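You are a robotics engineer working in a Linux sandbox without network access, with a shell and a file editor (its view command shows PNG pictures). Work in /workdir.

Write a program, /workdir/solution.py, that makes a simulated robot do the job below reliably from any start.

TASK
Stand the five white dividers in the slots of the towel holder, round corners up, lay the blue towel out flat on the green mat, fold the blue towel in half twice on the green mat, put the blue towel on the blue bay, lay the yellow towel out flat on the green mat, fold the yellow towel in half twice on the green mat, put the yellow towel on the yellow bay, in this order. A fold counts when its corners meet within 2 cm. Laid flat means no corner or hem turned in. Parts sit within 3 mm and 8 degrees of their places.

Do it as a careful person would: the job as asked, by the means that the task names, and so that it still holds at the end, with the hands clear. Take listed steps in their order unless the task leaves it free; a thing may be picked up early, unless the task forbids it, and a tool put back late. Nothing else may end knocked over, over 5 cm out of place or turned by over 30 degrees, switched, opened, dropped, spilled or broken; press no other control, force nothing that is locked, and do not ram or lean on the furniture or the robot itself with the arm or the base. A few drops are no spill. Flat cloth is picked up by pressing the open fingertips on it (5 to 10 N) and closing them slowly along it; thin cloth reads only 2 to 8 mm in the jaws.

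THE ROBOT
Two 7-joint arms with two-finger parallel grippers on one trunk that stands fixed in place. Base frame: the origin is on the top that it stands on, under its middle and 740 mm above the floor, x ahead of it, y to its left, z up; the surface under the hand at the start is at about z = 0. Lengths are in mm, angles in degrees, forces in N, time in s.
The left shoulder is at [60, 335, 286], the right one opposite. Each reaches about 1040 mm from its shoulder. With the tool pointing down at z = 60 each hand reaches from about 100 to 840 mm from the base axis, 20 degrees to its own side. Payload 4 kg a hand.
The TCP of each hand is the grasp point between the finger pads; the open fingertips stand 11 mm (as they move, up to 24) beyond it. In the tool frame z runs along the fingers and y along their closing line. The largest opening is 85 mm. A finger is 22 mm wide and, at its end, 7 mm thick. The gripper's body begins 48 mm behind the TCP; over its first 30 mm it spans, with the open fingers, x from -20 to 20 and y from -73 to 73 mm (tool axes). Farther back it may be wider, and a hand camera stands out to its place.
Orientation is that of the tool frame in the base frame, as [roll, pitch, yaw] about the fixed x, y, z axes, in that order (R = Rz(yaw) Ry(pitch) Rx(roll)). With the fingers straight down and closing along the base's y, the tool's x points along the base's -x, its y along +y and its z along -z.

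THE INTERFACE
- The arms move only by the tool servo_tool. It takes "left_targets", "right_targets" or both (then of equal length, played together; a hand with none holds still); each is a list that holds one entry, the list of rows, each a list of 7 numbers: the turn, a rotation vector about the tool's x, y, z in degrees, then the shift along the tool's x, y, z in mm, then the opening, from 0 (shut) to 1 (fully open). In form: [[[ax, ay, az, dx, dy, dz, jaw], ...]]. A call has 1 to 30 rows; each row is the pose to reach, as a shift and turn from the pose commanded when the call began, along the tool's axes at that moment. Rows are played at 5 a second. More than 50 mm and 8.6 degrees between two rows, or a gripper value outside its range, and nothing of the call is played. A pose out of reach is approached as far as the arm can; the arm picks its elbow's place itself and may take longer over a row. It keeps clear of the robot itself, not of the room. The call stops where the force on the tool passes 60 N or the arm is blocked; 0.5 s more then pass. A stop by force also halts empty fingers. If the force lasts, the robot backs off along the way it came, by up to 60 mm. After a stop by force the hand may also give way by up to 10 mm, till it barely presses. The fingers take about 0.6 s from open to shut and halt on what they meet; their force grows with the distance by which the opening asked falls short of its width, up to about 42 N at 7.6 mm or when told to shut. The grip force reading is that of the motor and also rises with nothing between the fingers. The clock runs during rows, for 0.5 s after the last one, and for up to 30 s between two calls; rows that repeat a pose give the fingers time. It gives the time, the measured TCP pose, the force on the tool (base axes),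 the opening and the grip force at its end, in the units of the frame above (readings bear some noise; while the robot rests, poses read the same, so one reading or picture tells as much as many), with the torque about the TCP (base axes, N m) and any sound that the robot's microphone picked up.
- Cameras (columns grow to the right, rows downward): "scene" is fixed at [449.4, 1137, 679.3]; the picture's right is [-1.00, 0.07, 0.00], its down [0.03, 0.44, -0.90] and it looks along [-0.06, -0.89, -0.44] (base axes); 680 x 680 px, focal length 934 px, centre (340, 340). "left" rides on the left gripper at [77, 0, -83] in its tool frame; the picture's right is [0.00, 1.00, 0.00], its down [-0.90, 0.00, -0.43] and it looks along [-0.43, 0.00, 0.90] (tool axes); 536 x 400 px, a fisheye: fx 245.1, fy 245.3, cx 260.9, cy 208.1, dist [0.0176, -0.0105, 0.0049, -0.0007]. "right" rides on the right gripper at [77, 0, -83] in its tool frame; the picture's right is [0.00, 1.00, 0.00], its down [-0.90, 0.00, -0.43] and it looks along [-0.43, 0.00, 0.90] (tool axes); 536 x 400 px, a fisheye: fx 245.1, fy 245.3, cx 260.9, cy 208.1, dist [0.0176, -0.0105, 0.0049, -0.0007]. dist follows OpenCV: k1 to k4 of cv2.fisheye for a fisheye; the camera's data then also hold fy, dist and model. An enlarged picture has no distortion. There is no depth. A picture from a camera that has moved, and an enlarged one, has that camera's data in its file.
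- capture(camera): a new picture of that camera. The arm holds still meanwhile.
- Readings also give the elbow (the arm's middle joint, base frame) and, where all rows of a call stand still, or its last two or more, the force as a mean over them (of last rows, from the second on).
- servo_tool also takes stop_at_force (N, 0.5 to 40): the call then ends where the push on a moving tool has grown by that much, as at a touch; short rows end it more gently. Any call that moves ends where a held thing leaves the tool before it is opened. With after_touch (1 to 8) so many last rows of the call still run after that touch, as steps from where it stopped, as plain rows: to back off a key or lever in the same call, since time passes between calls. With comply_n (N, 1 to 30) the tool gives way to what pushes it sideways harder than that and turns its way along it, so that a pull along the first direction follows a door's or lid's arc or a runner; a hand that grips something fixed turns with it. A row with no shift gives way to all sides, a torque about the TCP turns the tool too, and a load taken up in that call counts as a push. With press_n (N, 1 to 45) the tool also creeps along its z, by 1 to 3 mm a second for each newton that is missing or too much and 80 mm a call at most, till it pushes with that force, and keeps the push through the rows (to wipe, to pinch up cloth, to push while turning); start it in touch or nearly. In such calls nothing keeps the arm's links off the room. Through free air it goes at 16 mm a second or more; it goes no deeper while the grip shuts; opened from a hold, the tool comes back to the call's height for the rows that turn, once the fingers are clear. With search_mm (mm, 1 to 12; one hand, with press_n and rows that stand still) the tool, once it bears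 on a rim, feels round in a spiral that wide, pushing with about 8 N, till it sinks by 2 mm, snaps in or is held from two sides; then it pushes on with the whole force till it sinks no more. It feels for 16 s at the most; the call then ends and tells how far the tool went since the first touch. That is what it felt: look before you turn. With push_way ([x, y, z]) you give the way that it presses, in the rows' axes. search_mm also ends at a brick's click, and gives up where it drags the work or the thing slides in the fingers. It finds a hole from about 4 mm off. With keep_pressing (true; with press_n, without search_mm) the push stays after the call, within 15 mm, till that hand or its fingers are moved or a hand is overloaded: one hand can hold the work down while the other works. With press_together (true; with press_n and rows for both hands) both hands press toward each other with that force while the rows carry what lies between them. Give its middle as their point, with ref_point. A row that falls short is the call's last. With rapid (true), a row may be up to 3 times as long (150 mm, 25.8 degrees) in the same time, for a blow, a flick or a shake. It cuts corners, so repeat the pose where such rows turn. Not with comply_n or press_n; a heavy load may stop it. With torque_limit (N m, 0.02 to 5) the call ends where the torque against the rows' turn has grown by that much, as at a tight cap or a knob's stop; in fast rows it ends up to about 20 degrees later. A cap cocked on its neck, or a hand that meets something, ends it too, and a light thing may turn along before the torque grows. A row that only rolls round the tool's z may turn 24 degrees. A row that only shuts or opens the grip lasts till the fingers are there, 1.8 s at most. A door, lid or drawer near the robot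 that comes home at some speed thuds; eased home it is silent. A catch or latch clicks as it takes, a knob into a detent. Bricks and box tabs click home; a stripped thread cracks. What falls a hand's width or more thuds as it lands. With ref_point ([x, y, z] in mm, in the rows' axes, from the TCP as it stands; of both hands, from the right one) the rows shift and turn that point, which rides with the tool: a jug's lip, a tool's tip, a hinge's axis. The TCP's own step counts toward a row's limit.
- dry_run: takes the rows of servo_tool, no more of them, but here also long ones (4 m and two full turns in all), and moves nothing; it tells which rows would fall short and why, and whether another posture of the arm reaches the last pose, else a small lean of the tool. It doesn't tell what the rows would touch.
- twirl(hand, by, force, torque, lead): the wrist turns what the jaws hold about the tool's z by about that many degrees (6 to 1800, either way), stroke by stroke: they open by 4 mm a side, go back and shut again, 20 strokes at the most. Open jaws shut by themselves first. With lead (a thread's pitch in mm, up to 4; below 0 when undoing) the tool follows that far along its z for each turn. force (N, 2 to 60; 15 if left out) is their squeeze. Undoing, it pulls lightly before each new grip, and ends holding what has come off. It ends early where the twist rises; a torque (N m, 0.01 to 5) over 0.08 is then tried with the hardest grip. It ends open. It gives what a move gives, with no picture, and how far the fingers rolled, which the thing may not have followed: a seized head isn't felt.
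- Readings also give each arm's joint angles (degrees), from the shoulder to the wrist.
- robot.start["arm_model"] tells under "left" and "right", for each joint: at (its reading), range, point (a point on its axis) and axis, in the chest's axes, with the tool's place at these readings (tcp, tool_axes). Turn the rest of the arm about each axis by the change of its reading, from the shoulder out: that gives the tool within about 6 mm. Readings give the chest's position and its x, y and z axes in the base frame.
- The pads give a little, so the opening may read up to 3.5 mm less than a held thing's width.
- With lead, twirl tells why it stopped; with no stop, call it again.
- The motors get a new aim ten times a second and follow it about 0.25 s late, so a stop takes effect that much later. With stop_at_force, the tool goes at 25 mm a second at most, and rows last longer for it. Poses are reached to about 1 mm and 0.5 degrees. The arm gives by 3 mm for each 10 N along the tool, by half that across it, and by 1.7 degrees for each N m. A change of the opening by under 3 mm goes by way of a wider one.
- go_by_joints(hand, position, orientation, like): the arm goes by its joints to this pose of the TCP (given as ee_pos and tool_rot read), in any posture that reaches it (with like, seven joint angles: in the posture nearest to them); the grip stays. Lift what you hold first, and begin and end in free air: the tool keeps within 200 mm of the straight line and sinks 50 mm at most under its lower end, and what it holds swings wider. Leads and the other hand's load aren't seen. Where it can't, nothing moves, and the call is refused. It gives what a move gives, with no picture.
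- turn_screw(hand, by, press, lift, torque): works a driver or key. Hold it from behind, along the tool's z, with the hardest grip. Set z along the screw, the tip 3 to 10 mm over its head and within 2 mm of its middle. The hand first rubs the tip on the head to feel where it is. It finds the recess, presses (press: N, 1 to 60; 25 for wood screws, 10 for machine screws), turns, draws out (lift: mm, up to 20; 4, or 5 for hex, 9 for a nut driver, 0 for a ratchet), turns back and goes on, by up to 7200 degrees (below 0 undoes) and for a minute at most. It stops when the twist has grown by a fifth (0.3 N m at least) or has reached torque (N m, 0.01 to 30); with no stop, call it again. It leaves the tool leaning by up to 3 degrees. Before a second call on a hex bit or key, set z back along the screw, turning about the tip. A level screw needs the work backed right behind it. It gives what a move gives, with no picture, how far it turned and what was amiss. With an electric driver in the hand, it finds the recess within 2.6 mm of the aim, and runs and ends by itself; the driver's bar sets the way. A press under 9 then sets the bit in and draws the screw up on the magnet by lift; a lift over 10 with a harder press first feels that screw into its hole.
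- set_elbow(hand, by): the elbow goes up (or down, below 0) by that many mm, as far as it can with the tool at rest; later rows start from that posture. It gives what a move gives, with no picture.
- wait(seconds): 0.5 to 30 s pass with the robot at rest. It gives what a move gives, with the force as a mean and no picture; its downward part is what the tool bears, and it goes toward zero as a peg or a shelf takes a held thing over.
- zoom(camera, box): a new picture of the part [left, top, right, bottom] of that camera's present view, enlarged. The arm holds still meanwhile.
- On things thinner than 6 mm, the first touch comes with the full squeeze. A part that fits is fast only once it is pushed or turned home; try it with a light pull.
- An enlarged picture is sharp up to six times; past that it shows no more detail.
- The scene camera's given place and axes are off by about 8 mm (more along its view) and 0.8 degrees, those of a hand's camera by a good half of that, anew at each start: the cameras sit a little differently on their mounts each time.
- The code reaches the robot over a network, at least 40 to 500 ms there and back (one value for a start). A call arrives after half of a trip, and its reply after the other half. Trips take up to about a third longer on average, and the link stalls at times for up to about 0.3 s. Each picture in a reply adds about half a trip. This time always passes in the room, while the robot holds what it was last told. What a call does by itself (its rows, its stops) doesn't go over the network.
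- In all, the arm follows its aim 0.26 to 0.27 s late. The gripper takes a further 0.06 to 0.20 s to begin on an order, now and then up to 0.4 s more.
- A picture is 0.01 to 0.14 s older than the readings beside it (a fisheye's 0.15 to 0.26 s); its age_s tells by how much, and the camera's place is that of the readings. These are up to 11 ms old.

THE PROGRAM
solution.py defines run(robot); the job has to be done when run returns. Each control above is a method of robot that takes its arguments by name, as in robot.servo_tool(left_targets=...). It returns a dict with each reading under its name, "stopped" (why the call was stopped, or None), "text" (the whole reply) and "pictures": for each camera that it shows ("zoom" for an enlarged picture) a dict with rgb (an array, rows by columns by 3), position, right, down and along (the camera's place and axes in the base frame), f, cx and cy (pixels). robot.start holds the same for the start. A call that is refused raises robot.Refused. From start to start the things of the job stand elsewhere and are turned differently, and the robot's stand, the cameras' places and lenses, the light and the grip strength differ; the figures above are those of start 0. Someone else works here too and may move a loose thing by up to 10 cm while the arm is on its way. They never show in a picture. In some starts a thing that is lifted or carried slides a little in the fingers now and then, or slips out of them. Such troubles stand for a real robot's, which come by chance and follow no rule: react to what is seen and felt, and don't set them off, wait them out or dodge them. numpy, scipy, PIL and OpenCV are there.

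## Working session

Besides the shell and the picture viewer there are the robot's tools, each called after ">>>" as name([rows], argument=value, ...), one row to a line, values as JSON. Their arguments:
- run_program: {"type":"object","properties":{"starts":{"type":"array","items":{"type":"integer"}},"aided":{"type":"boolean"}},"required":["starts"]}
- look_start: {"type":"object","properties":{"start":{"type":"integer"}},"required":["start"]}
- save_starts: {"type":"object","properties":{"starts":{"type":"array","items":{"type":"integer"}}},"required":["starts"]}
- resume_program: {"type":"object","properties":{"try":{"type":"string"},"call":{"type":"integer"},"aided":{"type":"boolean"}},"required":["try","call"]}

Start 0 reads:
clock: 0.0
left_ee_pos: [422.3, 182.2, 321.1]
left_tool_rot: [180.0, 0.0, 180.0]
left_ft_force: [-0.6, 0.2, -0.5]
left_moment: [0.01, 0.01, -0.02]
left_opening: 85.1
left_grip_force: 0.1
left_joint angles: [2.2, 13.2, -25.2, 90.2, 5.7, 77.9, 152.0]
left_elbow: [152.0, 330.3, 697.8]
right_ee_pos: [503.7, -204.2, 269.1]
right_tool_rot: [-180.0, 0.1, -180.0]
right_ft_force: [-0.5, 0.3, -0.3]
right_moment: [-0.03, -0.01, 0.01]
right_opening: 85.2
right_grip_force: 0.1
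right_joint angles: [-16.1, 31.5, -52.3, 83.9, 25.1, 76.8, 142.2]
right_elbow: [266.7, -397.1, 647.4]
chest position: [0.0, -0.1, 285.7]
chest axes: [[1.0, 0.0, 0.0], [0.0, 1.0, 0.0], [0.0, 0.0, 1.0]]
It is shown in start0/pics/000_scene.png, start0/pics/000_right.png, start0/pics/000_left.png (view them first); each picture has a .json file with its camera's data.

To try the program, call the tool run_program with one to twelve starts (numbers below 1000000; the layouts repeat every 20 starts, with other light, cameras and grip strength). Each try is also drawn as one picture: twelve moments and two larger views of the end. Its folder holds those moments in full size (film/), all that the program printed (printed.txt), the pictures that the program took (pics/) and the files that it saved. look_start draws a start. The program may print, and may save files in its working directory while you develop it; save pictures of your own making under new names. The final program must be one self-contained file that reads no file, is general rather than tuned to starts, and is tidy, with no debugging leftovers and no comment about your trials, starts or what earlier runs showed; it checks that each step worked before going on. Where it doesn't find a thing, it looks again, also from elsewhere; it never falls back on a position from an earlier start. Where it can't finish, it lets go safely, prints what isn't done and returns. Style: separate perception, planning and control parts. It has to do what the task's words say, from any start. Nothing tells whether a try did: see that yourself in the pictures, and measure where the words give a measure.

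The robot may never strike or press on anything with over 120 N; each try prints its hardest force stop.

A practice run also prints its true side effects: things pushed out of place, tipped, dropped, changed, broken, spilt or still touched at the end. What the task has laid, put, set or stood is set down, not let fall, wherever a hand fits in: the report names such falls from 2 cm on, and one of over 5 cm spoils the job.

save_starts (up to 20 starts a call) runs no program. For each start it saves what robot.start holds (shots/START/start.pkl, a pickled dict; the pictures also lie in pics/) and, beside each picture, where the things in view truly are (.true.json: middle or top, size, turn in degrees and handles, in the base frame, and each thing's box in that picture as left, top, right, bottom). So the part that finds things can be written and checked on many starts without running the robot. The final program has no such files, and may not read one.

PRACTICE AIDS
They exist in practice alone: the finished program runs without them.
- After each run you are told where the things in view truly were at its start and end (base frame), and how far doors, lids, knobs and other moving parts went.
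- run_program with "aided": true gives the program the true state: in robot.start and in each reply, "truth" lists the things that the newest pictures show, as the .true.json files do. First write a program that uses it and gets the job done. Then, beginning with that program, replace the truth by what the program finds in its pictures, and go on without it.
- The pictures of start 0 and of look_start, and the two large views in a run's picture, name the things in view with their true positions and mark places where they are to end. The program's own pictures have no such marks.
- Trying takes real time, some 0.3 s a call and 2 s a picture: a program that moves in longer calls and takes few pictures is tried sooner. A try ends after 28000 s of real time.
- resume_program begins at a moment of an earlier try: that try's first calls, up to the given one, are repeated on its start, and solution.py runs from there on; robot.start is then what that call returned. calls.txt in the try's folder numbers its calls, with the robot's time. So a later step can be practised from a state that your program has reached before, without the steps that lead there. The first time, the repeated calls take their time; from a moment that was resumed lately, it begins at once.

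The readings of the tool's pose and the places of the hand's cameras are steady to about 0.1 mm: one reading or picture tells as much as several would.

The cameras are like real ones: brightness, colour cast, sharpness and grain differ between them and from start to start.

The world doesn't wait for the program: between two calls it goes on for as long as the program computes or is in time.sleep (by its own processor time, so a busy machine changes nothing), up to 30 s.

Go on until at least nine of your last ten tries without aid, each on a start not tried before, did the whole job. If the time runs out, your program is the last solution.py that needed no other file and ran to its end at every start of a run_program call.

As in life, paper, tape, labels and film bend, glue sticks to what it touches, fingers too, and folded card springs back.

```bash
cd /workdir && ls -laR . | head -50 && cat start0/pics/*.json; nproc; free -g; python3 -c "import cv2, scipy, numpy; print(cv2.__version__, scipy.__version__, numpy.__version__)"
```

```text
.:
total 16
drwxr-xr-x  4 agent agent 4096 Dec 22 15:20 .
drwxr-xr-x 22 root  root  4096 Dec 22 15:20 ..
drwxr-xr-x  2 agent agent 4096 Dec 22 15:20 pics
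drwxr-xr-x  3 agent agent 4096 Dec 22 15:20 start0

./pics:
total 8
drwxr-xr-x 2 agent agent 4096 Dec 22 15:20 .
drwxr-xr-x 4 agent agent 4096 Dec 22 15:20 ..

./start0:
total 12
drwxr-xr-x 3 agent agent 4096 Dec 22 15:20 .
drwxr-xr-x 4 agent agent 4096 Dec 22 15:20 ..
drwxr-xr-x 2 agent agent 4096 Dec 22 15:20 pics

./start0/pics:
total 1012
drwxr-xr-x 2 agent agent   4096 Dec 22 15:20 .
drwxr-xr-x 3 agent agent   4096 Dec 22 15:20 ..
-rw-r--r-- 1 agent agent    270 Jan  1  1970 000_left.json
-rw-r--r-- 1 agent agent 268000 Jan  1  1970 000_left.png
-rw-r--r-- 1 agent agent    271 Jan  1  1970 000_right.json
-rw-r--r-- 1 agent agent 253804 Jan  1  1970 000_right.png
-rw-r--r-- 1 agent agent    195 Jan  1  1970 000_scene.json
-rw-r--r-- 1 agent agent 490913 Jan  1  1970 000_scene.png
{"position": [345.7, 182.1, 403.8], "right": [0.0005, 1.0, -0.0009], "down": [0.9028, -0.0001, 0.4301], "along": [0.4301, -0.001, -0.9028], "f": 245.1, "cx": 260.9, "cy": 208.1, "fy": 245.3, "dist": [0.0176, -0.0105, 0.0049, -0.0007], "model": "fisheye", "age_s": 0.161}{"position": [427.2, -203.0, 351.6], "right": [0.0003, 1.0, -0.0006], "down": [0.9021, 0.0001, 0.4315], "along": [0.4315, -0.0007, -0.9021], "f": 245.1, "cx": 260.9, "cy": 208.1, "fy": 245.3, "dist": [0.0176, -0.0105, 0.0049, -0.0007], "model": "fisheye", "age_s": 0.208}{"position": [449.4, 1137.0, 679.3], "right": [-0.9979, 0.0651, 0.0], "down": [0.0289, 0.4423, -0.8964], "along": [-0.0583, -0.8945, -0.4433], "f": 934.1, "cx": 340.0, "cy": 340.0, "age_s": 0.04}2
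               total        used        free      shared  buff/cache   available
Mem:               3           0           3           0           0           3
Swap:              0           0           0
4.12.0 1.16.1 2.3.5
```

View /workdir/start0/pics/000_scene.png

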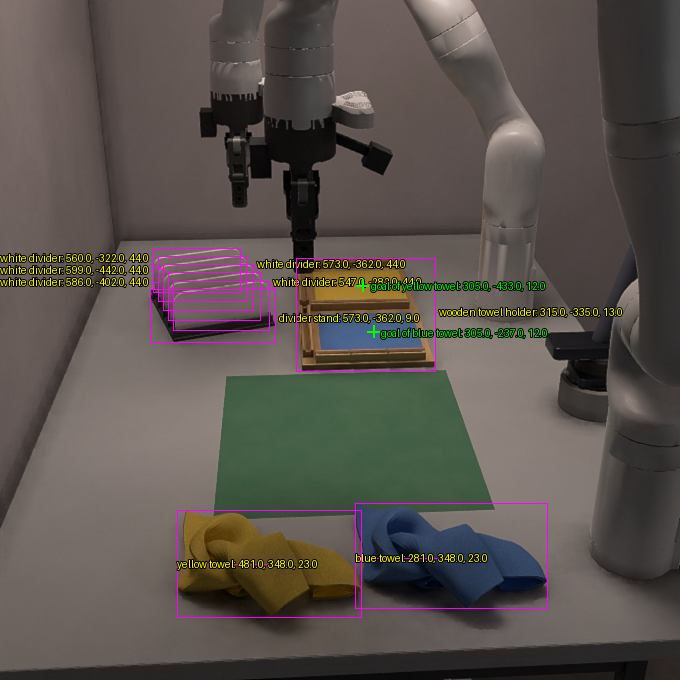

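View /workdir/start0/pics/000_left.png

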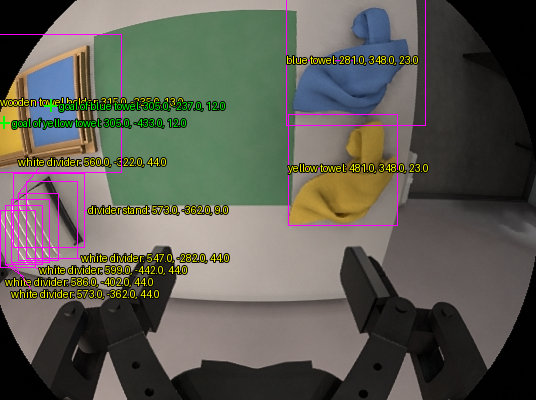

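View /workdir/start0/pics/000_right.png

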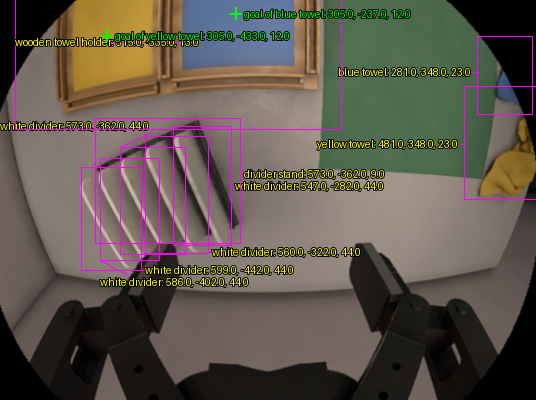

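>>> save_starts(starts=[0,1,2,3,4,5,6,7,8,9,10,11,12,13,14,15,16,17,18,19])

```text
shots/0: start.pkl, pics/000_scene.true.json, pics/000_right.true.json, pics/000_left.true.json
shots/1: start.pkl, pics/000_scene.true.json, pics/000_right.true.json, pics/000_left.true.json
shots/2: start.pkl, pics/000_scene.true.json, pics/000_right.true.json, pics/000_left.true.json
shots/3: start.pkl, pics/000_scene.true.json, pics/000_right.true.json, pics/000_left.true.json
shots/4: start.pkl, pics/000_scene.true.json, pics/000_right.true.json, pics/000_left.true.json
shots/5: start.pkl, pics/000_scene.true.json, pics/000_right.true.json, pics/000_left.true.json
shots/6: start.pkl, pics/000_scene.true.json, pics/000_right.true.json, pics/000_left.true.json
shots/7: start.pkl, pics/000_scene.true.json, pics/000_right.true.json, pics/000_left.true.json
shots/8: start.pkl, pics/000_scene.true.json, pics/000_right.true.json, pics/000_left.true.json
shots/9: start.pkl, pics/000_scene.true.json, pics/000_right.true.json, pics/000_left.true.json
shots/10: start.pkl, pics/000_scene.true.json, pics/000_right.true.json, pics/000_left.true.json
shots/11: start.pkl, pics/000_scene.true.json, pics/000_right.true.json, pics/000_left.true.json
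shots/12: start.pkl, pics/000_scene.true.json, pics/000_right.true.json, pics/000_left.true.json
shots/13: start.pkl, pics/000_scene.true.json, pics/000_right.true.json, pics/000_left.true.json
shots/14: start.pkl, pics/000_scene.true.json, pics/000_right.true.json, pics/000_left.true.json
shots/15: start.pkl, pics/000_scene.true.json, pics/000_right.true.json, pics/000_left.true.json
shots/16: start.pkl, pics/000_scene.true.json, pics/000_right.true.json, pics/000_left.true.json
shots/17: start.pkl, pics/000_scene.true.json, pics/000_right.true.json, pics/000_left.true.json
shots/18: start.pkl, pics/000_scene.true.json, pics/000_right.true.json, pics/000_left.true.json
shots/19: start.pkl, pics/000_scene.true.json, pics/000_right.true.json, pics/000_left.true.json
```

```bash
cd /workdir && ls -R shots/0; cat shots/0/pics/000_scene.true.json; echo; python3 -c "
import pickle
s=pickle.load(open('shots/0/start.pkl','rb'))
for k,v in s.items():
    if k=='pictures':
        for c,p in v.items(): print(c,{a:(b if a!='rgb' else b.shape) for a,b in p.items()})
    else: print(k,repr(v))
"
python3 -c "
from PIL import Image
for part in range(2):
    im=Image.new('RGB',(4*510,3*345))
    for j in range(12):
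        i=part*12+j
        if i>=20: break
        im.paste(Image.open(f'shots/{i}/pics/000_scene.png').crop((0,220,680,680)).resize((510,345)),((j%4)*510,(j//4)*345))
    im.save(f'pics/all{part}.png')
"
```

```text
shots/0:
pics
start.pkl

shots/0/pics:
000_left.json
000_left.png
000_left.true.json
000_right.json
000_right.png
000_right.true.json
000_scene.json
000_scene.png
000_scene.true.json
{"time_s": 0.0, "things": [{"name": "white divider", "centre": [599.0, -442.0, 44.0], "size": [160.0, 6.0, 75.0], "yaw": 18.0, "tilt": 0, "foot_top_z": [6.0, 81.0], "box": [153, 248, 240, 292]}, {"name": "white divider", "centre": [586.0, -402.0, 44.0], "size": [160.0, 6.0, 75.0], "yaw": 18.0, "tilt": 0, "foot_top_z": [6.0, 81.0], "box": [158, 256, 246, 301]}, {"name": "white divider", "centre": [573.0, -362.0, 44.0], "size": [160.0, 6.0, 75.0], "yaw": 18.0, "tilt": 0, "foot_top_z": [6.0, 81.0], "box": [163, 264, 253, 310]}, {"name": "white divider", "centre": [560.0, -322.0, 44.0], "size": [160.0, 6.0, 75.0], "yaw": 18.0, "tilt": 0, "foot_top_z": [6.0, 81.0], "box": [168, 272, 260, 320]}, {"name": "white divider", "centre": [547.0, -282.0, 44.0], "size": [160.0, 6.0, 75.0], "yaw": 18.0, "tilt": 0, "foot_top_z": [6.0, 81.0], "box": [173, 281, 269, 330]}, {"name": "blue towel", "centre": [281.0, 348.0, 23.0], "corners": [[254.0, 423.0, 27.0], [172.0, 384.0, 11.0], [364.0, 234.0, 12.0], [365.0, 348.0, 3.0]], "top_z": 63.0, "own_corners": [[221.0, 386.0, 3.0], [297.0, 330.0, 4.0], [364.0, 234.0, 12.0], [226.0, 411.0, 38.0]], "lies_open": 0.27, "box": [355, 503, 547, 608]}, {"name": "green mat", "top": [365.0, 60.0, 0.0], "size": [360.0, 340.0], "yaw": -90.0}, {"name": "blue bay", "top": [305.0, -237.0, 12.0], "size": [176.0, 186.0], "yaw": -90.0}, {"name": "yellow towel", "centre":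 [481.0, 348.0, 23.0], "corners": [[454.0, 421.0, 25.0], [372.0, 385.0, 11.0], [566.0, 236.0, 12.0], [564.0, 349.0, 3.0]], "top_z": 62.0, "own_corners": [[421.0, 386.0, 3.0], [497.0, 330.0, 4.0], [566.0, 236.0, 12.0], [426.0, 409.0, 37.0]], "lies_open": 0.27, "box": [177, 510, 361, 617]}, {"name": "yellow bay", "top": [305.0, -433.0, 12.0], "size": [176.0, 186.0], "yaw": -90.0}, {"name": "divider stand", "centre": [573.0, -362.0, 9.0], "size": [176.0, 196.0, 18.0], "yaw": 18.0, "tilt": 0, "foot_top_z": [0.0, 18.0], "box": [150, 289, 275, 342]}, {"name": "wooden towel holder", "centre": [315.0, -335.0, 13.0], "size": [412.0, 208.0, 26.0], "yaw": -90.0, "tilt": 0, "foot_top_z": [0.0, 26.0], "box": [296, 258, 435, 371]}]}
stopped None
text 'clock: 0.0\nleft_ee_pos: [422.3, 182.2, 321.1]\nleft_tool_rot: [180.0, 0.0, 180.0]\nleft_ft_force: [-0.6, 0.2, -0.5]\nleft_moment: [0.01, 0.01, -0.02]\nleft_opening: 85.1\nleft_grip_force: 0.1\nleft_joint angles: [2.2, 13.2, -25.2, 90.2, 5.7, 77.9, 152.0]\nleft_elbow: [152.0, 330.3, 697.8]\nright_ee_pos: [503.7, -204.2, 269.1]\nright_tool_rot: [-180.0, 0.1, -180.0]\nright_ft_force: [-0.5, 0.3, -0.3]\nright_moment: [-0.03, -0.01, 0.01]\nright_opening: 85.2\nright_grip_force: 0.1\nright_joint angles: [-16.1, 31.5, -52.3, 83.9, 25.1, 76.8, 142.2]\nright_elbow: [266.7, -397.1, 647.4]\nchest position: [0.0, -0.1, 285.7]\nchest axes: [[1.0, 0.0, 0.0], [0.0, 1.0, 0.0], [0.0, 0.0, 1.0]]'
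clock 0.0
left_ee_pos [422.3, 182.2, 321.1]
left_tool_rot [180.0, 0.0, 180.0]
left_ft_force [-0.6, 0.2, -0.5]
left_moment [0.01, 0.01, -0.02]
left_opening 85.1
left_grip_force 0.1
left_joint angles [2.2, 13.2, -25.2, 90.2, 5.7, 77.9, 152.0]
left_elbow [152.0, 330.3, 697.8]
right_ee_pos [503.7, -204.2, 269.1]
right_tool_rot [-180.0, 0.1, -180.0]
right_ft_force [-0.5, 0.3, -0.3]
right_moment [-0.03, -0.01, 0.01]
right_opening 85.2
right_grip_force 0.1
right_joint angles [-16.1, 31.5, -52.3, 83.9, 25.1, 76.8, 142.2]
right_elbow [266.7, -397.1, 647.4]
chest position [0.0, -0.1, 285.7]
chest axes [[1.0, 0.0, 0.0], [0.0, 1.0, 0.0], [0.0, 0.0, 1.0]]
scene {'position': array([ 449.4, 1137. ,  679.3]), 'right': array([-0.9979,  0.0651,  0.    ]), 'down': array([ 0.0289,  0.4423, -0.8964]), 'along': array([-0.0583, -0.8945, -0.4433]), 'f': 934.1, 'cx': 340.0, 'cy': 340.0, 'age_s': 0.04, 'rgb': (680, 680, 3)}
right {'position': array([ 427.2, -203. ,  351.6]), 'right': array([ 3.e-04,  1.e+00, -6.e-04]), 'down': array([9.021e-01, 1.000e-04, 4.315e-01]), 'along': array([ 4.315e-01, -7.000e-04, -9.021e-01]), 'f': 245.1, 'cx': 260.9, 'cy': 208.1, 'fy': 245.3, 'dist': array([ 0.0176, -0.0105,  0.0049, -0.0007]), 'model': 'fisheye', 'age_s': 0.208, 'rgb': (400, 536, 3)}
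left {'position': array([345.7, 182.1, 403.8]), 'right': array([ 5.e-04,  1.e+00, -9.e-04]), 'down': array([ 9.028e-01, -1.000e-04,  4.301e-01]), 'along': array([ 0.4301, -0.001 , -0.9028]), 'f': 245.1, 'cx': 260.9, 'cy': 208.1, 'fy': 245.3, 'dist': array([ 0.0176, -0.0105,  0.0049, -0.0007]), 'model': 'fisheye', 'age_s': 0.161, 'rgb': (400, 536, 3)}
arm_model {'left': {'at': [2.18, 13.23, -25.2, 90.16, 5.71, 77.89, 152.01], 'range': [[-175.0, 175.0], [-126.0, 126.0], [-175.0, 175.0], [2.0, 145.0], [-175.0, 175.0], [-117.0, 117.0], [-175.0, 175.0]], 'point': [[60.0, 330.0, -128.3], [60.2, 335.4, 0.0], [108.5, 339.9, 204.8], [153.8, 332.4, 410.3], [330.9, 231.1, 367.2], [422.3, 182.3, 344.9], [422.2, 182.2, 177.5]], 'axis': [[0.0, 0.0, -1.0], [0.0381, 0.9993, 0.0], [0.2286, -0.0087, 0.9735], [0.4486, 0.8884, -0.0974], [0.8634, -0.4589, -0.2098], [0.4694, 0.883, 0.0], [0.0, 0.0, -1.0]], 'slides': [False, False, False, False, False, False, False], 'tcp': [422.2, 182.2, 35.4], 'tool_axes': [[-1.0, 0.0, 0.0], [0.0, 1.0, 0.0], [0.0, 0.0, -1.0]]}, 'right': {'at': [-16.07, 31.45, -52.31, 83.91, 25.13, 76.82, 142.19], 'range': [[-175.0, 175.0], [-126.0, 126.0], [-175.0, 175.0], [2.0, 145.0], [-175.0, 175.0], [-117.0, 117.0], [-175.0, 175.0]], 'point': [[60.0, -330.0, -128.3], [58.5, -335.2, 0.0], [162.2, -371.7, 179.5], [264.7, -397.1, 361.6], [422.0, -267.7, 317.0], [503.3, -204.3, 293.0], [503.5, -204.1, 125.5]], 'axis': [[0.0, 0.0, 1.0], [0.2767, 0.9609, 0.0], [-0.5014, 0.1444, -0.8531], [-0.4795, 0.7743, 0.4129], [-0.7693, -0.5973, 0.2267], [-0.6134, 0.7898, -0.0008], [-0.0016, -0.0002, 1.0]], 'slides': [False, False, False, False, False, False, False], 'tcp': [503.7, -204.1, -16.5], 'tool_axes': [[-1.0, -0.0004, -0.0016], [-0.0004, 1.0, 0.0002], [0.0016, 0.0002, -1.0]]}}
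```

View /workdir/pics/all0.png

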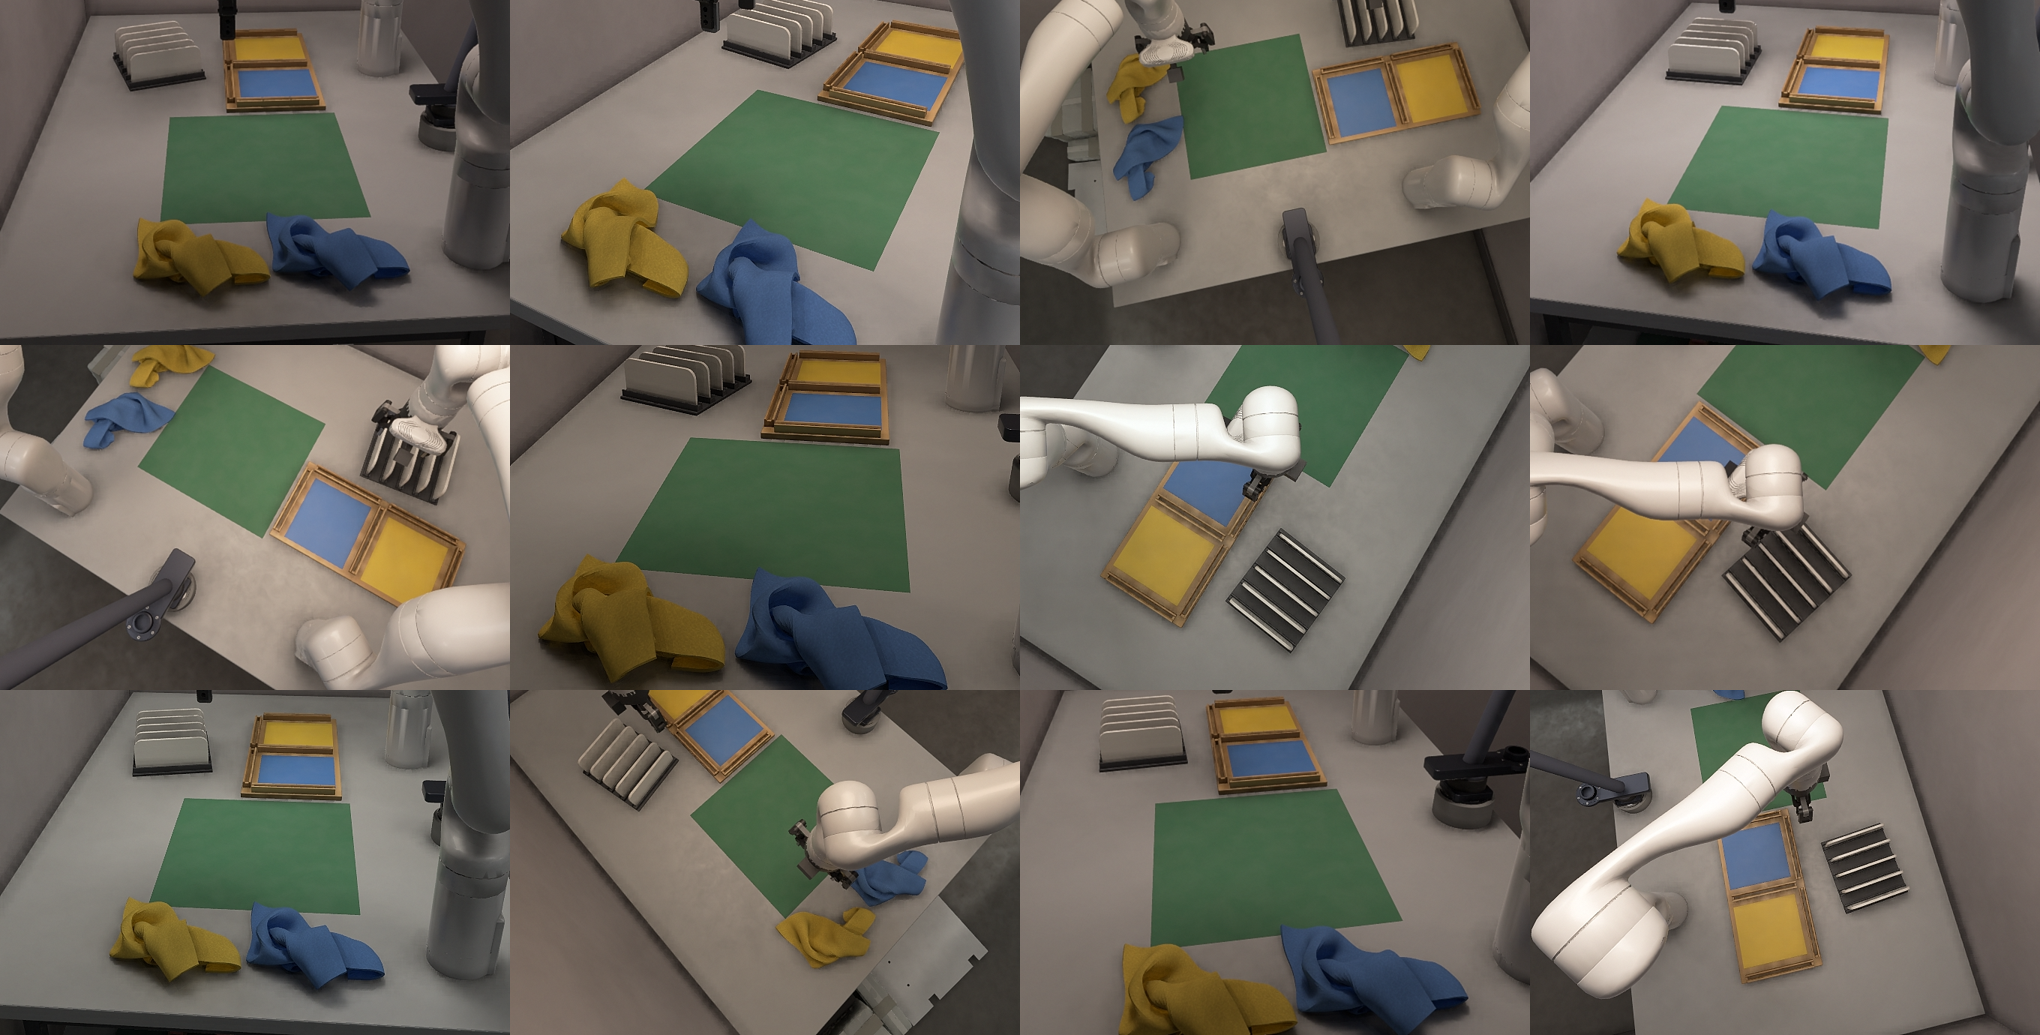

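View /workdir/pics/all1.png

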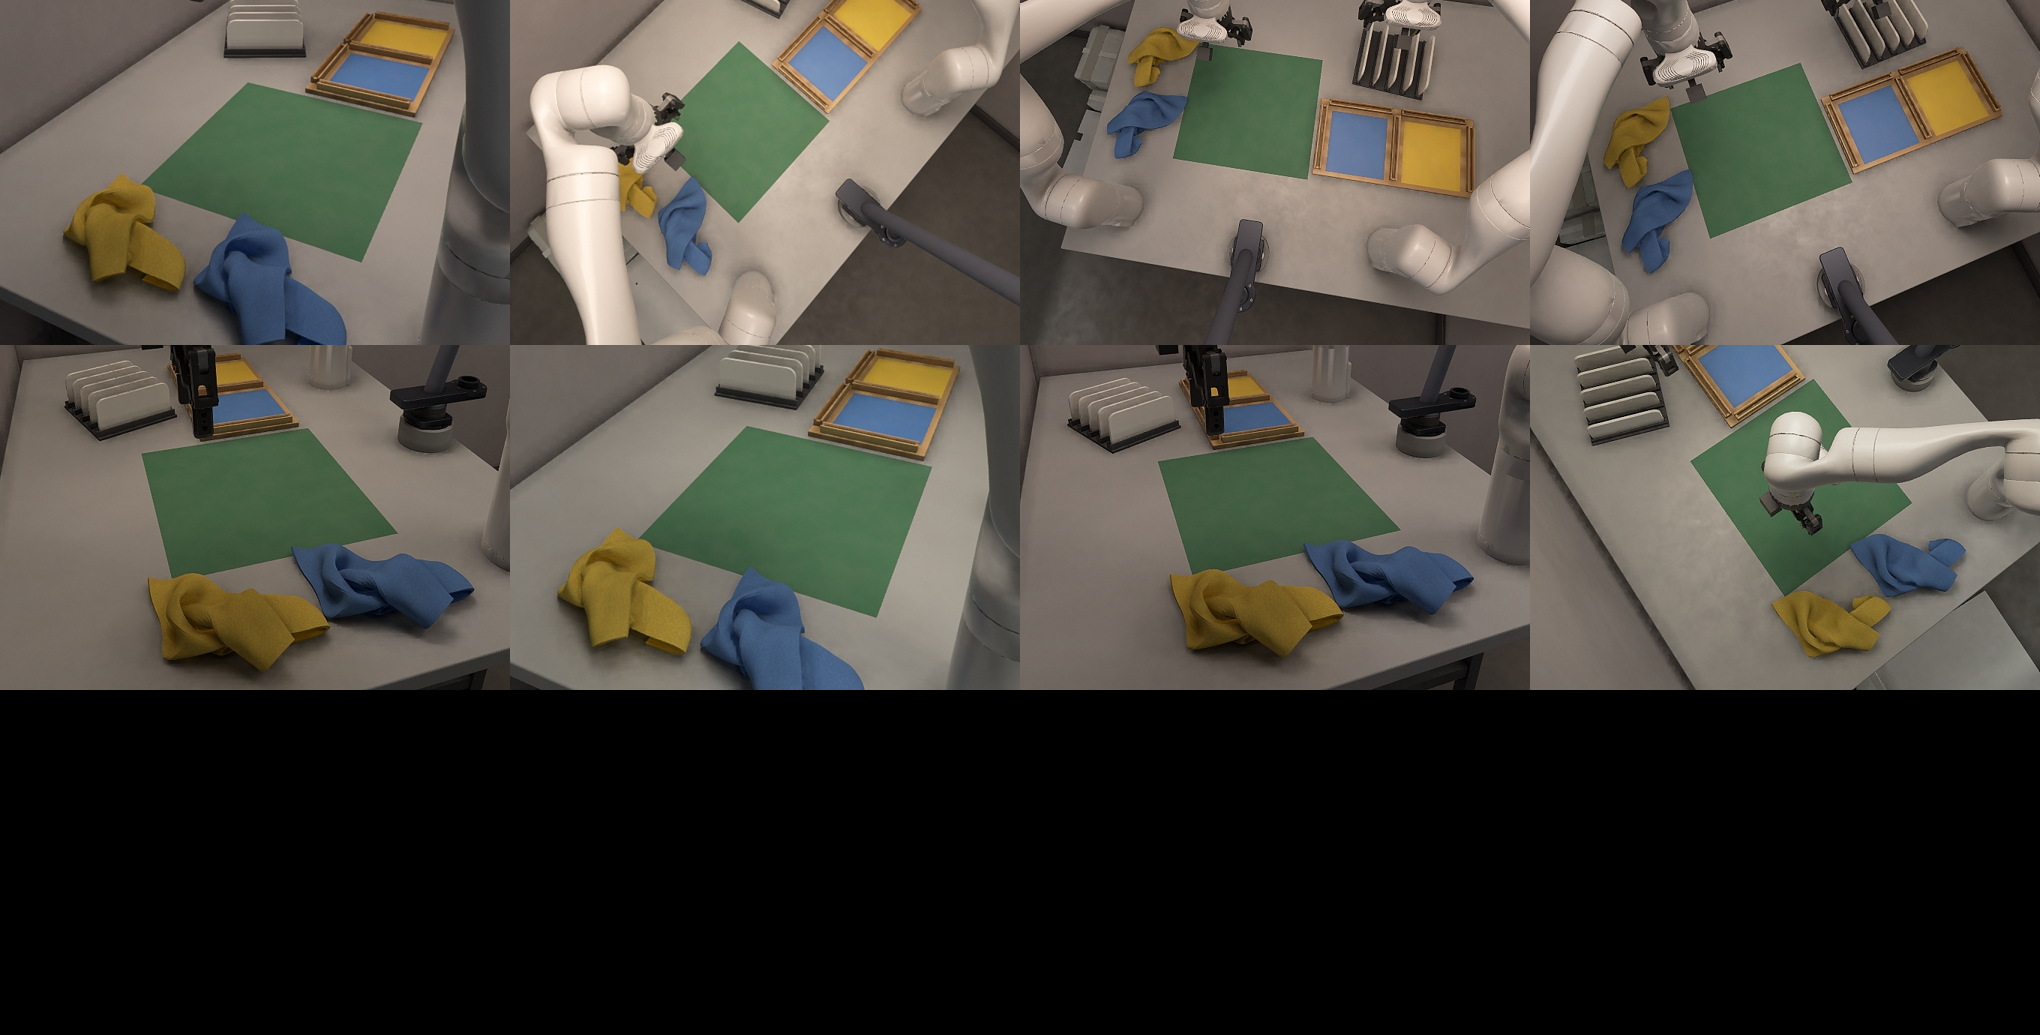

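```bash
cd /workdir && python3 -c "
import json,pickle,numpy as np
for i in range(20):
    T={}
    for c in ['scene','left','right']:
        for t in json.load(open(f'shots/{i}/pics/000_{c}.true.json'))['things']: T[t['name']]=t
    s=pickle.load(open(f'shots/{i}/start.pkl','rb'))
    f=lambda v: str(np.array(v).astype(int).tolist()).replace(' ','')
    print(i,'mat',f(T['green mat']['top']),T['green mat']['yaw'],'hold',f(T['wooden towel holder']['centre']),T['wooden towel holder']['yaw'],'stand',f(T['divider stand']['centre']),T['divider stand']['yaw'],'bb',f(T['blue bay']['top']),'cam',f(s['pictures']['scene']['position']),int(s['pictures']['scene']['f']), s['pictures']['left']['f'],s['pictures']['right']['f'],s['pictures']['left']['rgb'].shape[:2],'L',f(s['left_ee_pos']),'R',f(s['right_ee_pos']),f(s['chest position']))
    print('    B',f(T['blue towel']['centre']),f(T['blue towel']['own_corners']),'Y',f(T['yellow towel']['centre']),f(T['yellow towel']['own_corners']))
"
```

```text
0 mat [365,60,0] -90.0 hold [315,-335,13] -90.0 stand [573,-362,9] 18.0 bb [305,-237,12] cam [449,1137,679] 934 245.1 245.1 (400, 536) L [422,182,321] R [503,-204,269] [0,0,285]
    B [281,348,23] [[221,386,3],[297,330,4],[364,234,12],[226,411,38]] Y [481,348,23] [[421,386,3],[497,330,4],[566,236,12],[426,409,37]]
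1 mat [365,60,0] -90.0 hold [315,-335,13] -90.0 stand [591,-339,9] -9.0 bb [305,-237,12] cam [72,775,508] 807 245.1 245.1 (400, 536) L [431,159,260] R [427,-168,310] [0,0,285]
    B [281,348,23] [[221,386,3],[297,330,4],[364,234,12],[226,411,38]] Y [481,348,23] [[421,386,3],[497,330,4],[566,236,12],[426,409,37]]
2 mat [365,60,0] -90.0 hold [315,-335,13] -90.0 stand [548,-342,9] -4.0 bb [305,-237,12] cam [101,33,1086] 555 245.1 245.1 (400, 536) L [428,165,282] R [497,-219,277] [0,0,285]
    B [281,348,23] [[221,386,3],[297,330,4],[364,234,12],[226,411,38]] Y [481,348,23] [[421,386,3],[497,330,4],[566,236,12],[426,409,37]]
3 mat [365,60,0] -90.0 hold [315,-335,13] -90.0 stand [600,-316,9] -1.0 bb [305,-237,12] cam [181,1122,664] 934 245.1 245.1 (400, 536) L [417,194,347] R [522,-294,256] [0,0,285]
    B [281,348,23] [[221,386,3],[297,330,4],[364,234,12],[226,411,38]] Y [481,348,23] [[421,386,3],[497,330,4],[566,236,12],[426,409,37]]
4 mat [365,60,0] -90.0 hold [315,-335,13] -90.0 stand [548,-342,9] 7.0 bb [305,-237,12] cam [34,-184,1062] 590 245.1 245.1 (400, 536) L [507,194,250] R [464,-282,247] [0,0,285]
    B [281,348,23] [[221,386,3],[297,330,4],[364,234,12],[226,411,38]] Y [481,348,23] [[421,386,3],[497,330,4],[566,236,12],[426,409,37]]
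5 mat [365,60,0] -90.0 hold [315,-335,13] -90.0 stand [595,-331,9] -21.0 bb [305,-237,12] cam [263,838,457] 871 245.1 245.1 (400, 536) L [437,141,338] R [477,-259,271] [0,0,285]
    B [281,348,23] [[221,386,3],[297,330,4],[364,234,12],[226,411,38]] Y [481,348,23] [[421,386,3],[497,330,4],[566,236,12],[426,409,37]]
6 mat [365,60,0] -90.0 hold [315,-335,13] -90.0 stand [566,-358,9] -6.0 bb [305,-237,12] cam [516,-304,1445] 868 245.1 245.1 (400, 536) L [426,172,257] R [423,-178,332] [0,0,285]
    B [281,348,23] [[221,386,3],[297,330,4],[364,234,12],[226,411,38]] Y [481,348,23] [[421,386,3],[497,330,4],[566,236,12],[426,409,37]]
7 mat [365,60,0] -90.0 hold [315,-335,13] -90.0 stand [574,-305,9] -11.0 bb [305,-237,12] cam [556,-302,1439] 934 245.1 245.1 (400, 536) L [433,153,289] R [491,-233,265] [0,0,285]
    B [281,348,23] [[221,386,3],[297,330,4],[364,234,12],[226,411,38]] Y [481,348,23] [[421,386,3],[497,330,4],[566,236,12],[426,409,37]]
8 mat [365,60,0] -90.0 hold [315,-335,13] -90.0 stand [596,-320,9] 11.0 bb [305,-237,12] cam [288,1122,698] 934 245.1 245.1 (400, 536) L [437,140,342] R [486,-242,269] [0,0,285]
    B [281,348,23] [[221,386,3],[297,330,4],[364,234,12],[226,411,38]] Y [481,348,23] [[421,386,3],[497,330,4],[566,236,12],[426,409,37]]
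9 mat [365,60,0] -90.0 hold [315,-335,13] -90.0 stand [562,-335,9] 13.0 bb [305,-237,12] cam [569,200,1063] 543 245.1 245.1 (400, 536) L [417,193,259] R [463,-285,251] [0,0,285]
    B [281,348,23] [[221,386,3],[297,330,4],[364,234,12],[226,411,38]] Y [481,348,23] [[421,386,3],[497,330,4],[566,236,12],[426,409,37]]
10 mat [365,60,0] -90.0 hold [315,-335,13] -90.0 stand [565,-357,9] 3.0 bb [305,-237,12] cam [462,800,556] 769 245.1 245.1 (400, 536) L [426,172,347] R [418,-189,324] [0,0,285]
    B [281,348,23] [[221,386,3],[297,330,4],[364,234,12],[226,411,38]] Y [481,348,23] [[421,386,3],[497,330,4],[566,236,12],[426,409,37]]
11 mat [365,60,0] -90.0 hold [315,-335,13] -90.0 stand [585,-329,9] 6.0 bb [305,-237,12] cam [373,-350,1084] 529 245.1 245.1 (400, 536) L [429,164,293] R [430,-163,322] [0,0,285]
    B [281,348,23] [[221,386,3],[297,330,4],[364,234,12],[226,411,38]] Y [481,348,23] [[421,386,3],[497,330,4],[566,236,12],[426,409,37]]
12 mat [365,60,0] -90.0 hold [315,-335,13] -90.0 stand [594,-320,9] 26.0 bb [305,-237,12] cam [87,760,548] 771 245.1 245.1 (400, 536) L [420,186,316] R [474,-265,242] [0,0,285]
    B [281,348,23] [[221,386,3],[297,330,4],[364,234,12],[226,411,38]] Y [481,348,23] [[421,386,3],[497,330,4],[566,236,12],[426,409,37]]
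13 mat [365,60,0] -90.0 hold [315,-335,13] -90.0 stand [604,-319,9] 14.0 bb [305,-237,12] cam [199,109,1097] 545 245.1 245.1 (400, 536) L [419,187,337] R [468,-275,308] [0,0,285]
    B [281,348,23] [[221,386,3],[297,330,4],[364,234,12],[226,411,38]] Y [481,348,23] [[421,386,3],[497,330,4],[566,236,12],[426,409,37]]
14 mat [365,60,0] -90.0 hold [315,-335,13] -90.0 stand [553,-315,9] -6.0 bb [305,-237,12] cam [68,-54,1079] 535 245.1 245.1 (400, 536) L [442,126,258] R [492,-230,319] [0,0,285]
    B [281,348,23] [[221,386,3],[297,330,4],[364,234,12],[226,411,38]] Y [481,348,23] [[421,386,3],[497,330,4],[566,236,12],[426,409,37]]
15 mat [365,60,0] -90.0 hold [315,-335,13] -90.0 stand [549,-359,9] 3.0 bb [305,-237,12] cam [88,83,1078] 584 245.1 245.1 (400, 536) L [439,133,346] R [498,-217,286] [0,0,285]
    B [281,348,23] [[221,386,3],[297,330,4],[364,234,12],[226,411,38]] Y [481,348,23] [[421,386,3],[497,330,4],[566,236,12],[426,409,37]]
16 mat [365,60,0] -90.0 hold [315,-335,13] -90.0 stand [559,-315,9] 20.0 bb [305,-237,12] cam [574,794,508] 725 245.1 245.1 (400, 536) L [489,236,247] R [498,-215,290] [0,0,285]
    B [281,348,23] [[221,386,3],[297,330,4],[364,234,12],[226,411,38]] Y [481,348,23] [[421,386,3],[497,330,4],[566,236,12],[426,409,37]]
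17 mat [365,60,0] -90.0 hold [315,-335,13] -90.0 stand [566,-308,9] 3.0 bb [305,-237,12] cam [112,766,548] 806 245.1 245.1 (400, 536) L [435,149,305] R [493,-227,273] [0,0,285]
    B [281,348,23] [[221,386,3],[297,330,4],[364,234,12],[226,411,38]] Y [481,348,23] [[421,386,3],[497,330,4],[566,236,12],[426,409,37]]
18 mat [365,60,0] -90.0 hold [315,-335,13] -90.0 stand [585,-309,9] 27.0 bb [305,-237,12] cam [605,797,498] 682 245.1 245.1 (400, 536) L [497,217,243] R [423,-177,336] [0,0,285]
    B [281,348,23] [[221,386,3],[297,330,4],[364,234,12],[226,411,38]] Y [481,348,23] [[421,386,3],[497,330,4],[566,236,12],[426,409,37]]
19 mat [365,60,0] -90.0 hold [315,-335,13] -90.0 stand [576,-337,9] -20.0 bb [305,-237,12] cam [607,326,1396] 873 245.1 245.1 (400, 536) L [441,128,246] R [484,-246,279] [0,0,285]
    B [281,348,23] [[221,386,3],[297,330,4],[364,234,12],[226,411,38]] Y [481,348,23] [[421,386,3],[497,330,4],[566,236,12],[426,409,37]]
```

>>> look_start(start=14)

```text
clock: 0.0
left_ee_pos: [442.0, 126.3, 258.2]
left_tool_rot: [180.0, 0.0, -180.0]
left_ft_force: [0.4, -0.1, -0.2]
left_moment: [0.02, -0.02, 0.0]
left_opening: 85.0
left_grip_force: 0.0
left_joint angles: [7.0, 22.4, -29.8, 91.2, 11.7, 69.6, 141.0]
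left_elbow: [217.5, 317.5, 676.6]
right_ee_pos: [492.1, -230.9, 319.7]
right_tool_rot: [180.0, 0.1, -180.0]
right_ft_force: [0.1, 0.2, -0.3]
right_moment: [-0.02, -0.01, -0.03]
right_opening: 85.1
right_grip_force: 0.0
right_joint angles: [-26.2, 32.3, -67.5, 80.2, 29.7, 86.6, 140.4]
right_elbow: [252.4, -437.2, 645.0]
chest position: [-0.2, 0.0, 285.7]
chest axes: [[1.0, 0.0, 0.0], [0.0, 1.0, 0.0], [0.0, 0.0, 1.0]]
pictures: runs/002_start14/pics/000_scene.png, runs/002_start14/pics/000_right.png, runs/002_start14/pics/000_left.png
```

View /workdir/runs/002_start14/pics/000_scene.png

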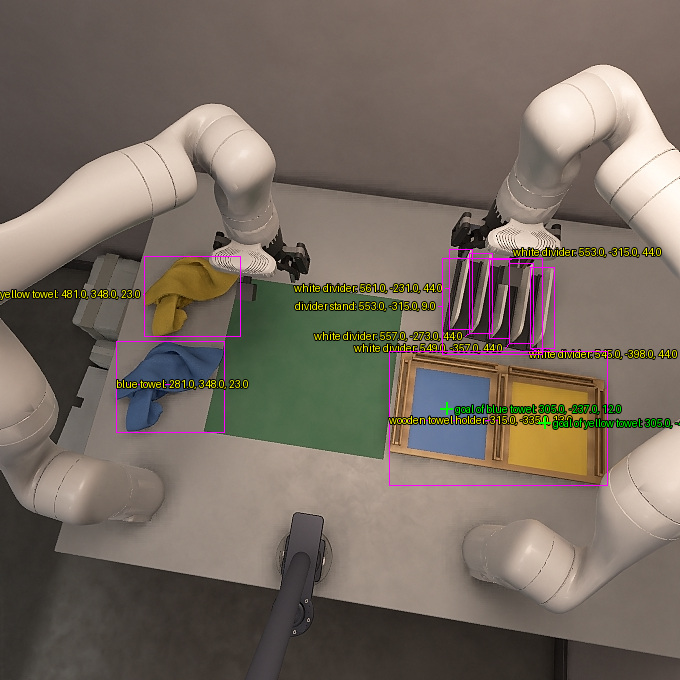

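```bash
cd /workdir && pip list 2>/dev/null | head -40; which gcc g++ cc clang; mkdir -p dev && cat > dev/base.py <<'EOF'
import time, pickle
import numpy as np, cv2
from scipy.spatial.transform import Rotation as Rot

HANDS = ("left", "right")
DOWN = np.diag([-1.0, 1.0, -1.0])

def rot(axis, deg):
    axis = np.asarray(axis, float)
    return Rot.from_rotvec(axis / np.linalg.norm(axis) * np.radians(deg)).as_matrix()

def down(yaw=0.0, lean=0.0):
    return rot([0, 0, 1], yaw) @ DOWN @ rot([0, 1, 0], lean)

class Arms:
    def __init__(self, robot):
        self.robot = robot
        self.r = robot.start
        self.jaw = {h: (1.0 if self.r[h + "_opening"] > 83 else (0.0 if self.r[h + "_grip_force"] > 10 else self.r[h + "_opening"] / 85)) for h in HANDS}
    def pos(self, h): return np.array(self.r[h + "_ee_pos"], float)
    def R(self, h): return Rot.from_euler("xyz", self.r[h + "_tool_rot"], degrees=True).as_matrix()
    def force(self, h): return np.array(self.r[h + "_ft_force"], float)
    def opening(self, h): return self.r[h + "_opening"]
    def play(self, paths, **kw):
        n = max(len(p) for p in paths.values())
        ref = {h: (self.pos(h), self.R(h)) for h in paths}
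        for s in range(0, n, 30):
            args = {}
            for h, path in paths.items():
                path = list(path) + [path[-1]] * (n - len(path))
                p0, R0 = ref[h]
                rows = []
                for p, R, j in path[s:s + 30]:
                    rows.append([*map(float, Rot.from_matrix(R0.T @ R).as_rotvec(degrees=True)), *map(float, R0.T @ (p - p0)), float(j)])
                ref[h] = (p, R)
                self.jaw[h] = j
                args[h + "_targets"] = [rows]
            self.r = self.robot.servo_tool(**args, **kw)
            if self.r["stopped"]:
                print("stopped:", self.r["stopped"])
                break
        return self.r
    def line(self, a, b, step=45, turn=8, n=None):
        p0, R0, j0 = a; p1, R1, j1 = b
        rv = Rot.from_matrix(R0.T @ R1).as_rotvec()
        if n is None:
            n = int(max(1, np.ceil(np.linalg.norm(p1 - p0) / step), np.ceil(np.degrees(np.linalg.norm(rv)) / turn)))
        return [(p0 + (p1 - p0) * t, R0 @ Rot.from_rotvec(rv * t).as_matrix(), j0 + (j1 - j0) * t) for t in np.arange(1, n + 1) / n]
    def now(self, h): return (self.pos(h), self.R(h), self.jaw[h])
    def go(self, goals, step=45, turn=8, **kw):
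        G = {}
        for h, g in goals.items():
            g = list(g) + [None] * (3 - len(g))
            now = self.now(h)
            G[h] = tuple(n if v is None else (np.array(v, float) if i < 2 else v) for i, (v, n) in enumerate(zip(g, now)))
        n = max(len(self.line(self.now(h), G[h], step, turn)) for h in G)
        return self.play({h: self.line(self.now(h), G[h], n=n) for h in G}, **kw)
EOF
cat dev/base.py > solution.py; cat >> solution.py <<'EOF'

def run(robot):
    A = Arms(robot)
    t=time.time()
    r = A.go({"left": ([330, 340, 230], down(0, 25.5)), "right": ([360, -335, 250], down(0, 25.5))})
    print(time.time()-t, r["text"], list(r.keys()), list(r["pictures"].keys()))
    out=[]
    for h in HANDS:
        t=time.time(); r = robot.capture(camera=h); print(time.time()-t, r["text"]); out.append(r)
    for h,box in [("left",[118,50,418,350]),("left",[218,150,318,250]),("right",[68,0,468,400]),("right",[200,230,330,330]),("right",[0,0,536,400]),("scene",[0,0,680,680])]:
        t=time.time(); r = robot.zoom(camera=h, box=box); print(time.time()-t, r["text"]); out.append(r)
        print({a:(b if a!='rgb' else b.shape) for a,b in r["pictures"]["zoom"].items()})
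    t=time.time(); r=robot.wait(seconds=5); print(time.time()-t, r["text"], r.get("truth"))
    pickle.dump(out, open("out.pkl","wb"))
EOF
```

```text
which: no gcc in (/usr/local/sbin:/usr/local/bin:/usr/sbin:/usr/bin:/sbin:/bin)
which: no g++ in (/usr/local/sbin:/usr/local/bin:/usr/sbin:/usr/bin:/sbin:/bin)
which: no cc in (/usr/local/sbin:/usr/local/bin:/usr/sbin:/usr/bin:/sbin:/bin)
which: no clang in (/usr/local/sbin:/usr/local/bin:/usr/sbin:/usr/bin:/sbin:/bin)
```

>>> run_program(starts=[0], aided=true)

```text
start 0: the program ran to its end; ended at 10 s after 10 calls; force stops 0; side effects: none; picture: runs/003_start0/film.png
truly, at the start (base frame, mm): white divider middle [599.0, -442.0, 44.0], turned 18.0 degrees; white divider middle [586.0, -402.0, 44.0], turned 18.0 degrees; white divider middle [573.0, -362.0, 44.0], turned 18.0 degrees; white divider middle [560.0, -322.0, 44.0], turned 18.0 degrees; white divider middle [547.0, -282.0, 44.0], turned 18.0 degrees; blue towel middle [281.0, 348.0, 23.0], its own corners [[221.0, 386.0, 3.0], [297.0, 330.0, 4.0], [364.0, 234.0, 12.0], [226.0, 411.0, 38.0]], 27% lying open; green mat top [365.0, 60.0, 0.0], turned -90.0 degrees; blue bay top [305.0, -237.0, 12.0], turned -90.0 degrees; yellow towel middle [481.0, 348.0, 23.0], its own corners [[421.0, 386.0, 3.0], [497.0, 330.0, 4.0], [566.0, 236.0, 12.0], [426.0, 409.0, 37.0]], 27% lying open; yellow bay top [305.0, -433.0, 12.0], turned -90.0 degrees; divider stand middle [573.0, -362.0, 9.0], turned 18.0 degrees; wooden towel holder middle [315.0, -335.0, 13.0], turned -90.0 degrees
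truly, at the end (base frame, mm): white divider middle [599.0, -442.0, 44.0], turned 18.0 degrees; white divider middle [586.0, -402.0, 44.0], turned 18.0 degrees; white divider middle [573.0, -362.0, 44.0], turned 18.0 degrees; white divider middle [560.0, -322.0, 44.0], turned 18.0 degrees; white divider middle [547.0, -282.0, 44.0], turned 18.0 degrees; blue towel middle [281.0, 348.0, 23.0], its own corners [[221.0, 386.0, 3.0], [297.0, 330.0, 4.0], [364.0, 234.0, 12.0], [226.0, 411.0, 38.0]], 27% lying open; green mat top [365.0, 60.0, 0.0], turned -90.0 degrees; blue bay top [305.0, -237.0, 12.0], turned -90.0 degrees; yellow towel middle [481.0, 348.0, 23.0], its own corners [[421.0, 386.0, 3.0], [497.0, 330.0, 4.0], [566.0, 236.0, 12.0], [426.0, 409.0, 37.0]], 27% lying open; yellow bay top [305.0, -433.0, 12.0], turned -90.0 degrees; wooden towel holder middle [315.0, -335.0, 13.0], turned -90.0 degrees; divider stand middle [573.0, -362.0, 9.0], turned 18.0 degrees
_force: [0.6, -0.3, -0.9]
left_mean force: [-0.08, 0.02, 0.05]
left_moment: [0.01, 0.0, -0.02]
left_opening: 85.1
left_grip_force: 0.1
left_joint angles: [-15.5, 20.8, -19.0, 103.3, 5.1, 82.5, 174.6]
left_elbow: [197.5, 375.8, 678.8]
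right_ee_pos: [359.1, -333.5, 248.9]
right_tool_rot: [-179.9, -25.7, -179.8]
right_ft_force: [-0.4, 0.5, -0.5]
right_mean force: [-0.08, 0.06, 0.07]
right_moment: [-0.01, 0.0, 0.0]
right_opening: 85.2
right_grip_force: 0.0
right_joint angles: [-35.3, 31.6, -53.5, 95.2, 16.8, 90.8, 157.2]
right_elbow: [230.4, -460.1, 647.2]
chest position: [0.0, -0.1, 285.7]
chest axes: [[1.0, 0.0, 0.0], [0.0, 1.0, 0.0], [0.0, 0.0, 1.0]] [{'name': 'white divider', 'centre': [599.0, -442.0, 44.0], 'size': [160.0, 6.0, 75.0], 'yaw': 18.0, 'tilt': 0, 'foot_top_z': [6.0, 81.0]}, {'name': 'white divider', 'centre': [586.0, -402.0, 44.0], 'size': [160.0, 6.0, 75.0], 'yaw': 18.0, 'tilt': 0, 'foot_top_z': [6.0, 81.0]}, {'name': 'white divider', 'centre': [573.0, -362.0, 44.0], 'size': [160.0, 6.0, 75.0], 'yaw': 18.0, 'tilt': 0, 'foot_top_z': [6.0, 81.0]}, {'name': 'white divider', 'centre': [560.0, -322.0, 44.0], 'size': [160.0, 6.0, 75.0], 'yaw': 18.0, 'tilt': 0, 'foot_top_z': [6.0, 81.0]}, {'name': 'white divider', 'centre': [547.0, -282.0, 44.0], 'size': [160.0, 6.0, 75.0], 'yaw': 18.0, 'tilt': 0, 'foot_top_z': [6.0, 81.0]}, {'name': 'blue towel', 'centre': [281.0, 348.0, 23.0], 'corners': [[254.0, 423.0, 27.0], [172.0, 384.0, 11.0], [364.0, 234.0, 12.0], [365.0, 348.0, 3.0]], 'top_z': 63.0, 'own_corners': [[221.0, 386.0, 3.0], [297.0, 330.0, 4.0], [364.0, 234.0, 12.0], [226.0, 411.0, 38.0]], 'lies_open': 0.27}, {'name': 'green mat', 'top': [365.0, 60.0, 0.0], 'size': [360.0, 340.0], 'yaw': -90.0}, {'name': 'blue bay', 'top': [305.0, -237.0, 12.0], 'size': [176.0, 186.0], 'yaw': -90.0}, {'name': 'yellow towel', 'centre': [481.0, 348.0, 23.0], 'corners': [[454.0, 421.0, 25.0], [372.0, 385.0, 11.0], [566.0, 236.0, 12.0], [564.0, 349.0, 3.0]], 'top_z': 62.0, 'own_corners': [[421.0, 386.0, 3.0], [497.0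, 330.0, 4.0], [566.0, 236.0, 12.0], [426.0, 409.0, 37.0]], 'lies_open': 0.27}, {'name': 'yellow bay', 'top': [305.0, -433.0, 12.0], 'size': [176.0, 186.0], 'yaw': -90.0}, {'name': 'wooden towel holder', 'centre': [315.0, -335.0, 13.0], 'size': [412.0, 208.0, 26.0], 'yaw': -90.0, 'tilt': 0, 'foot_top_z': [0.0, 26.0]}, {'name': 'divider stand', 'centre': [573.0, -362.0, 9.0], 'size': [176.0, 196.0, 18.0], 'yaw': 18.0, 'tilt': 0, 'foot_top_z': [0.0, 18.0]}]
```

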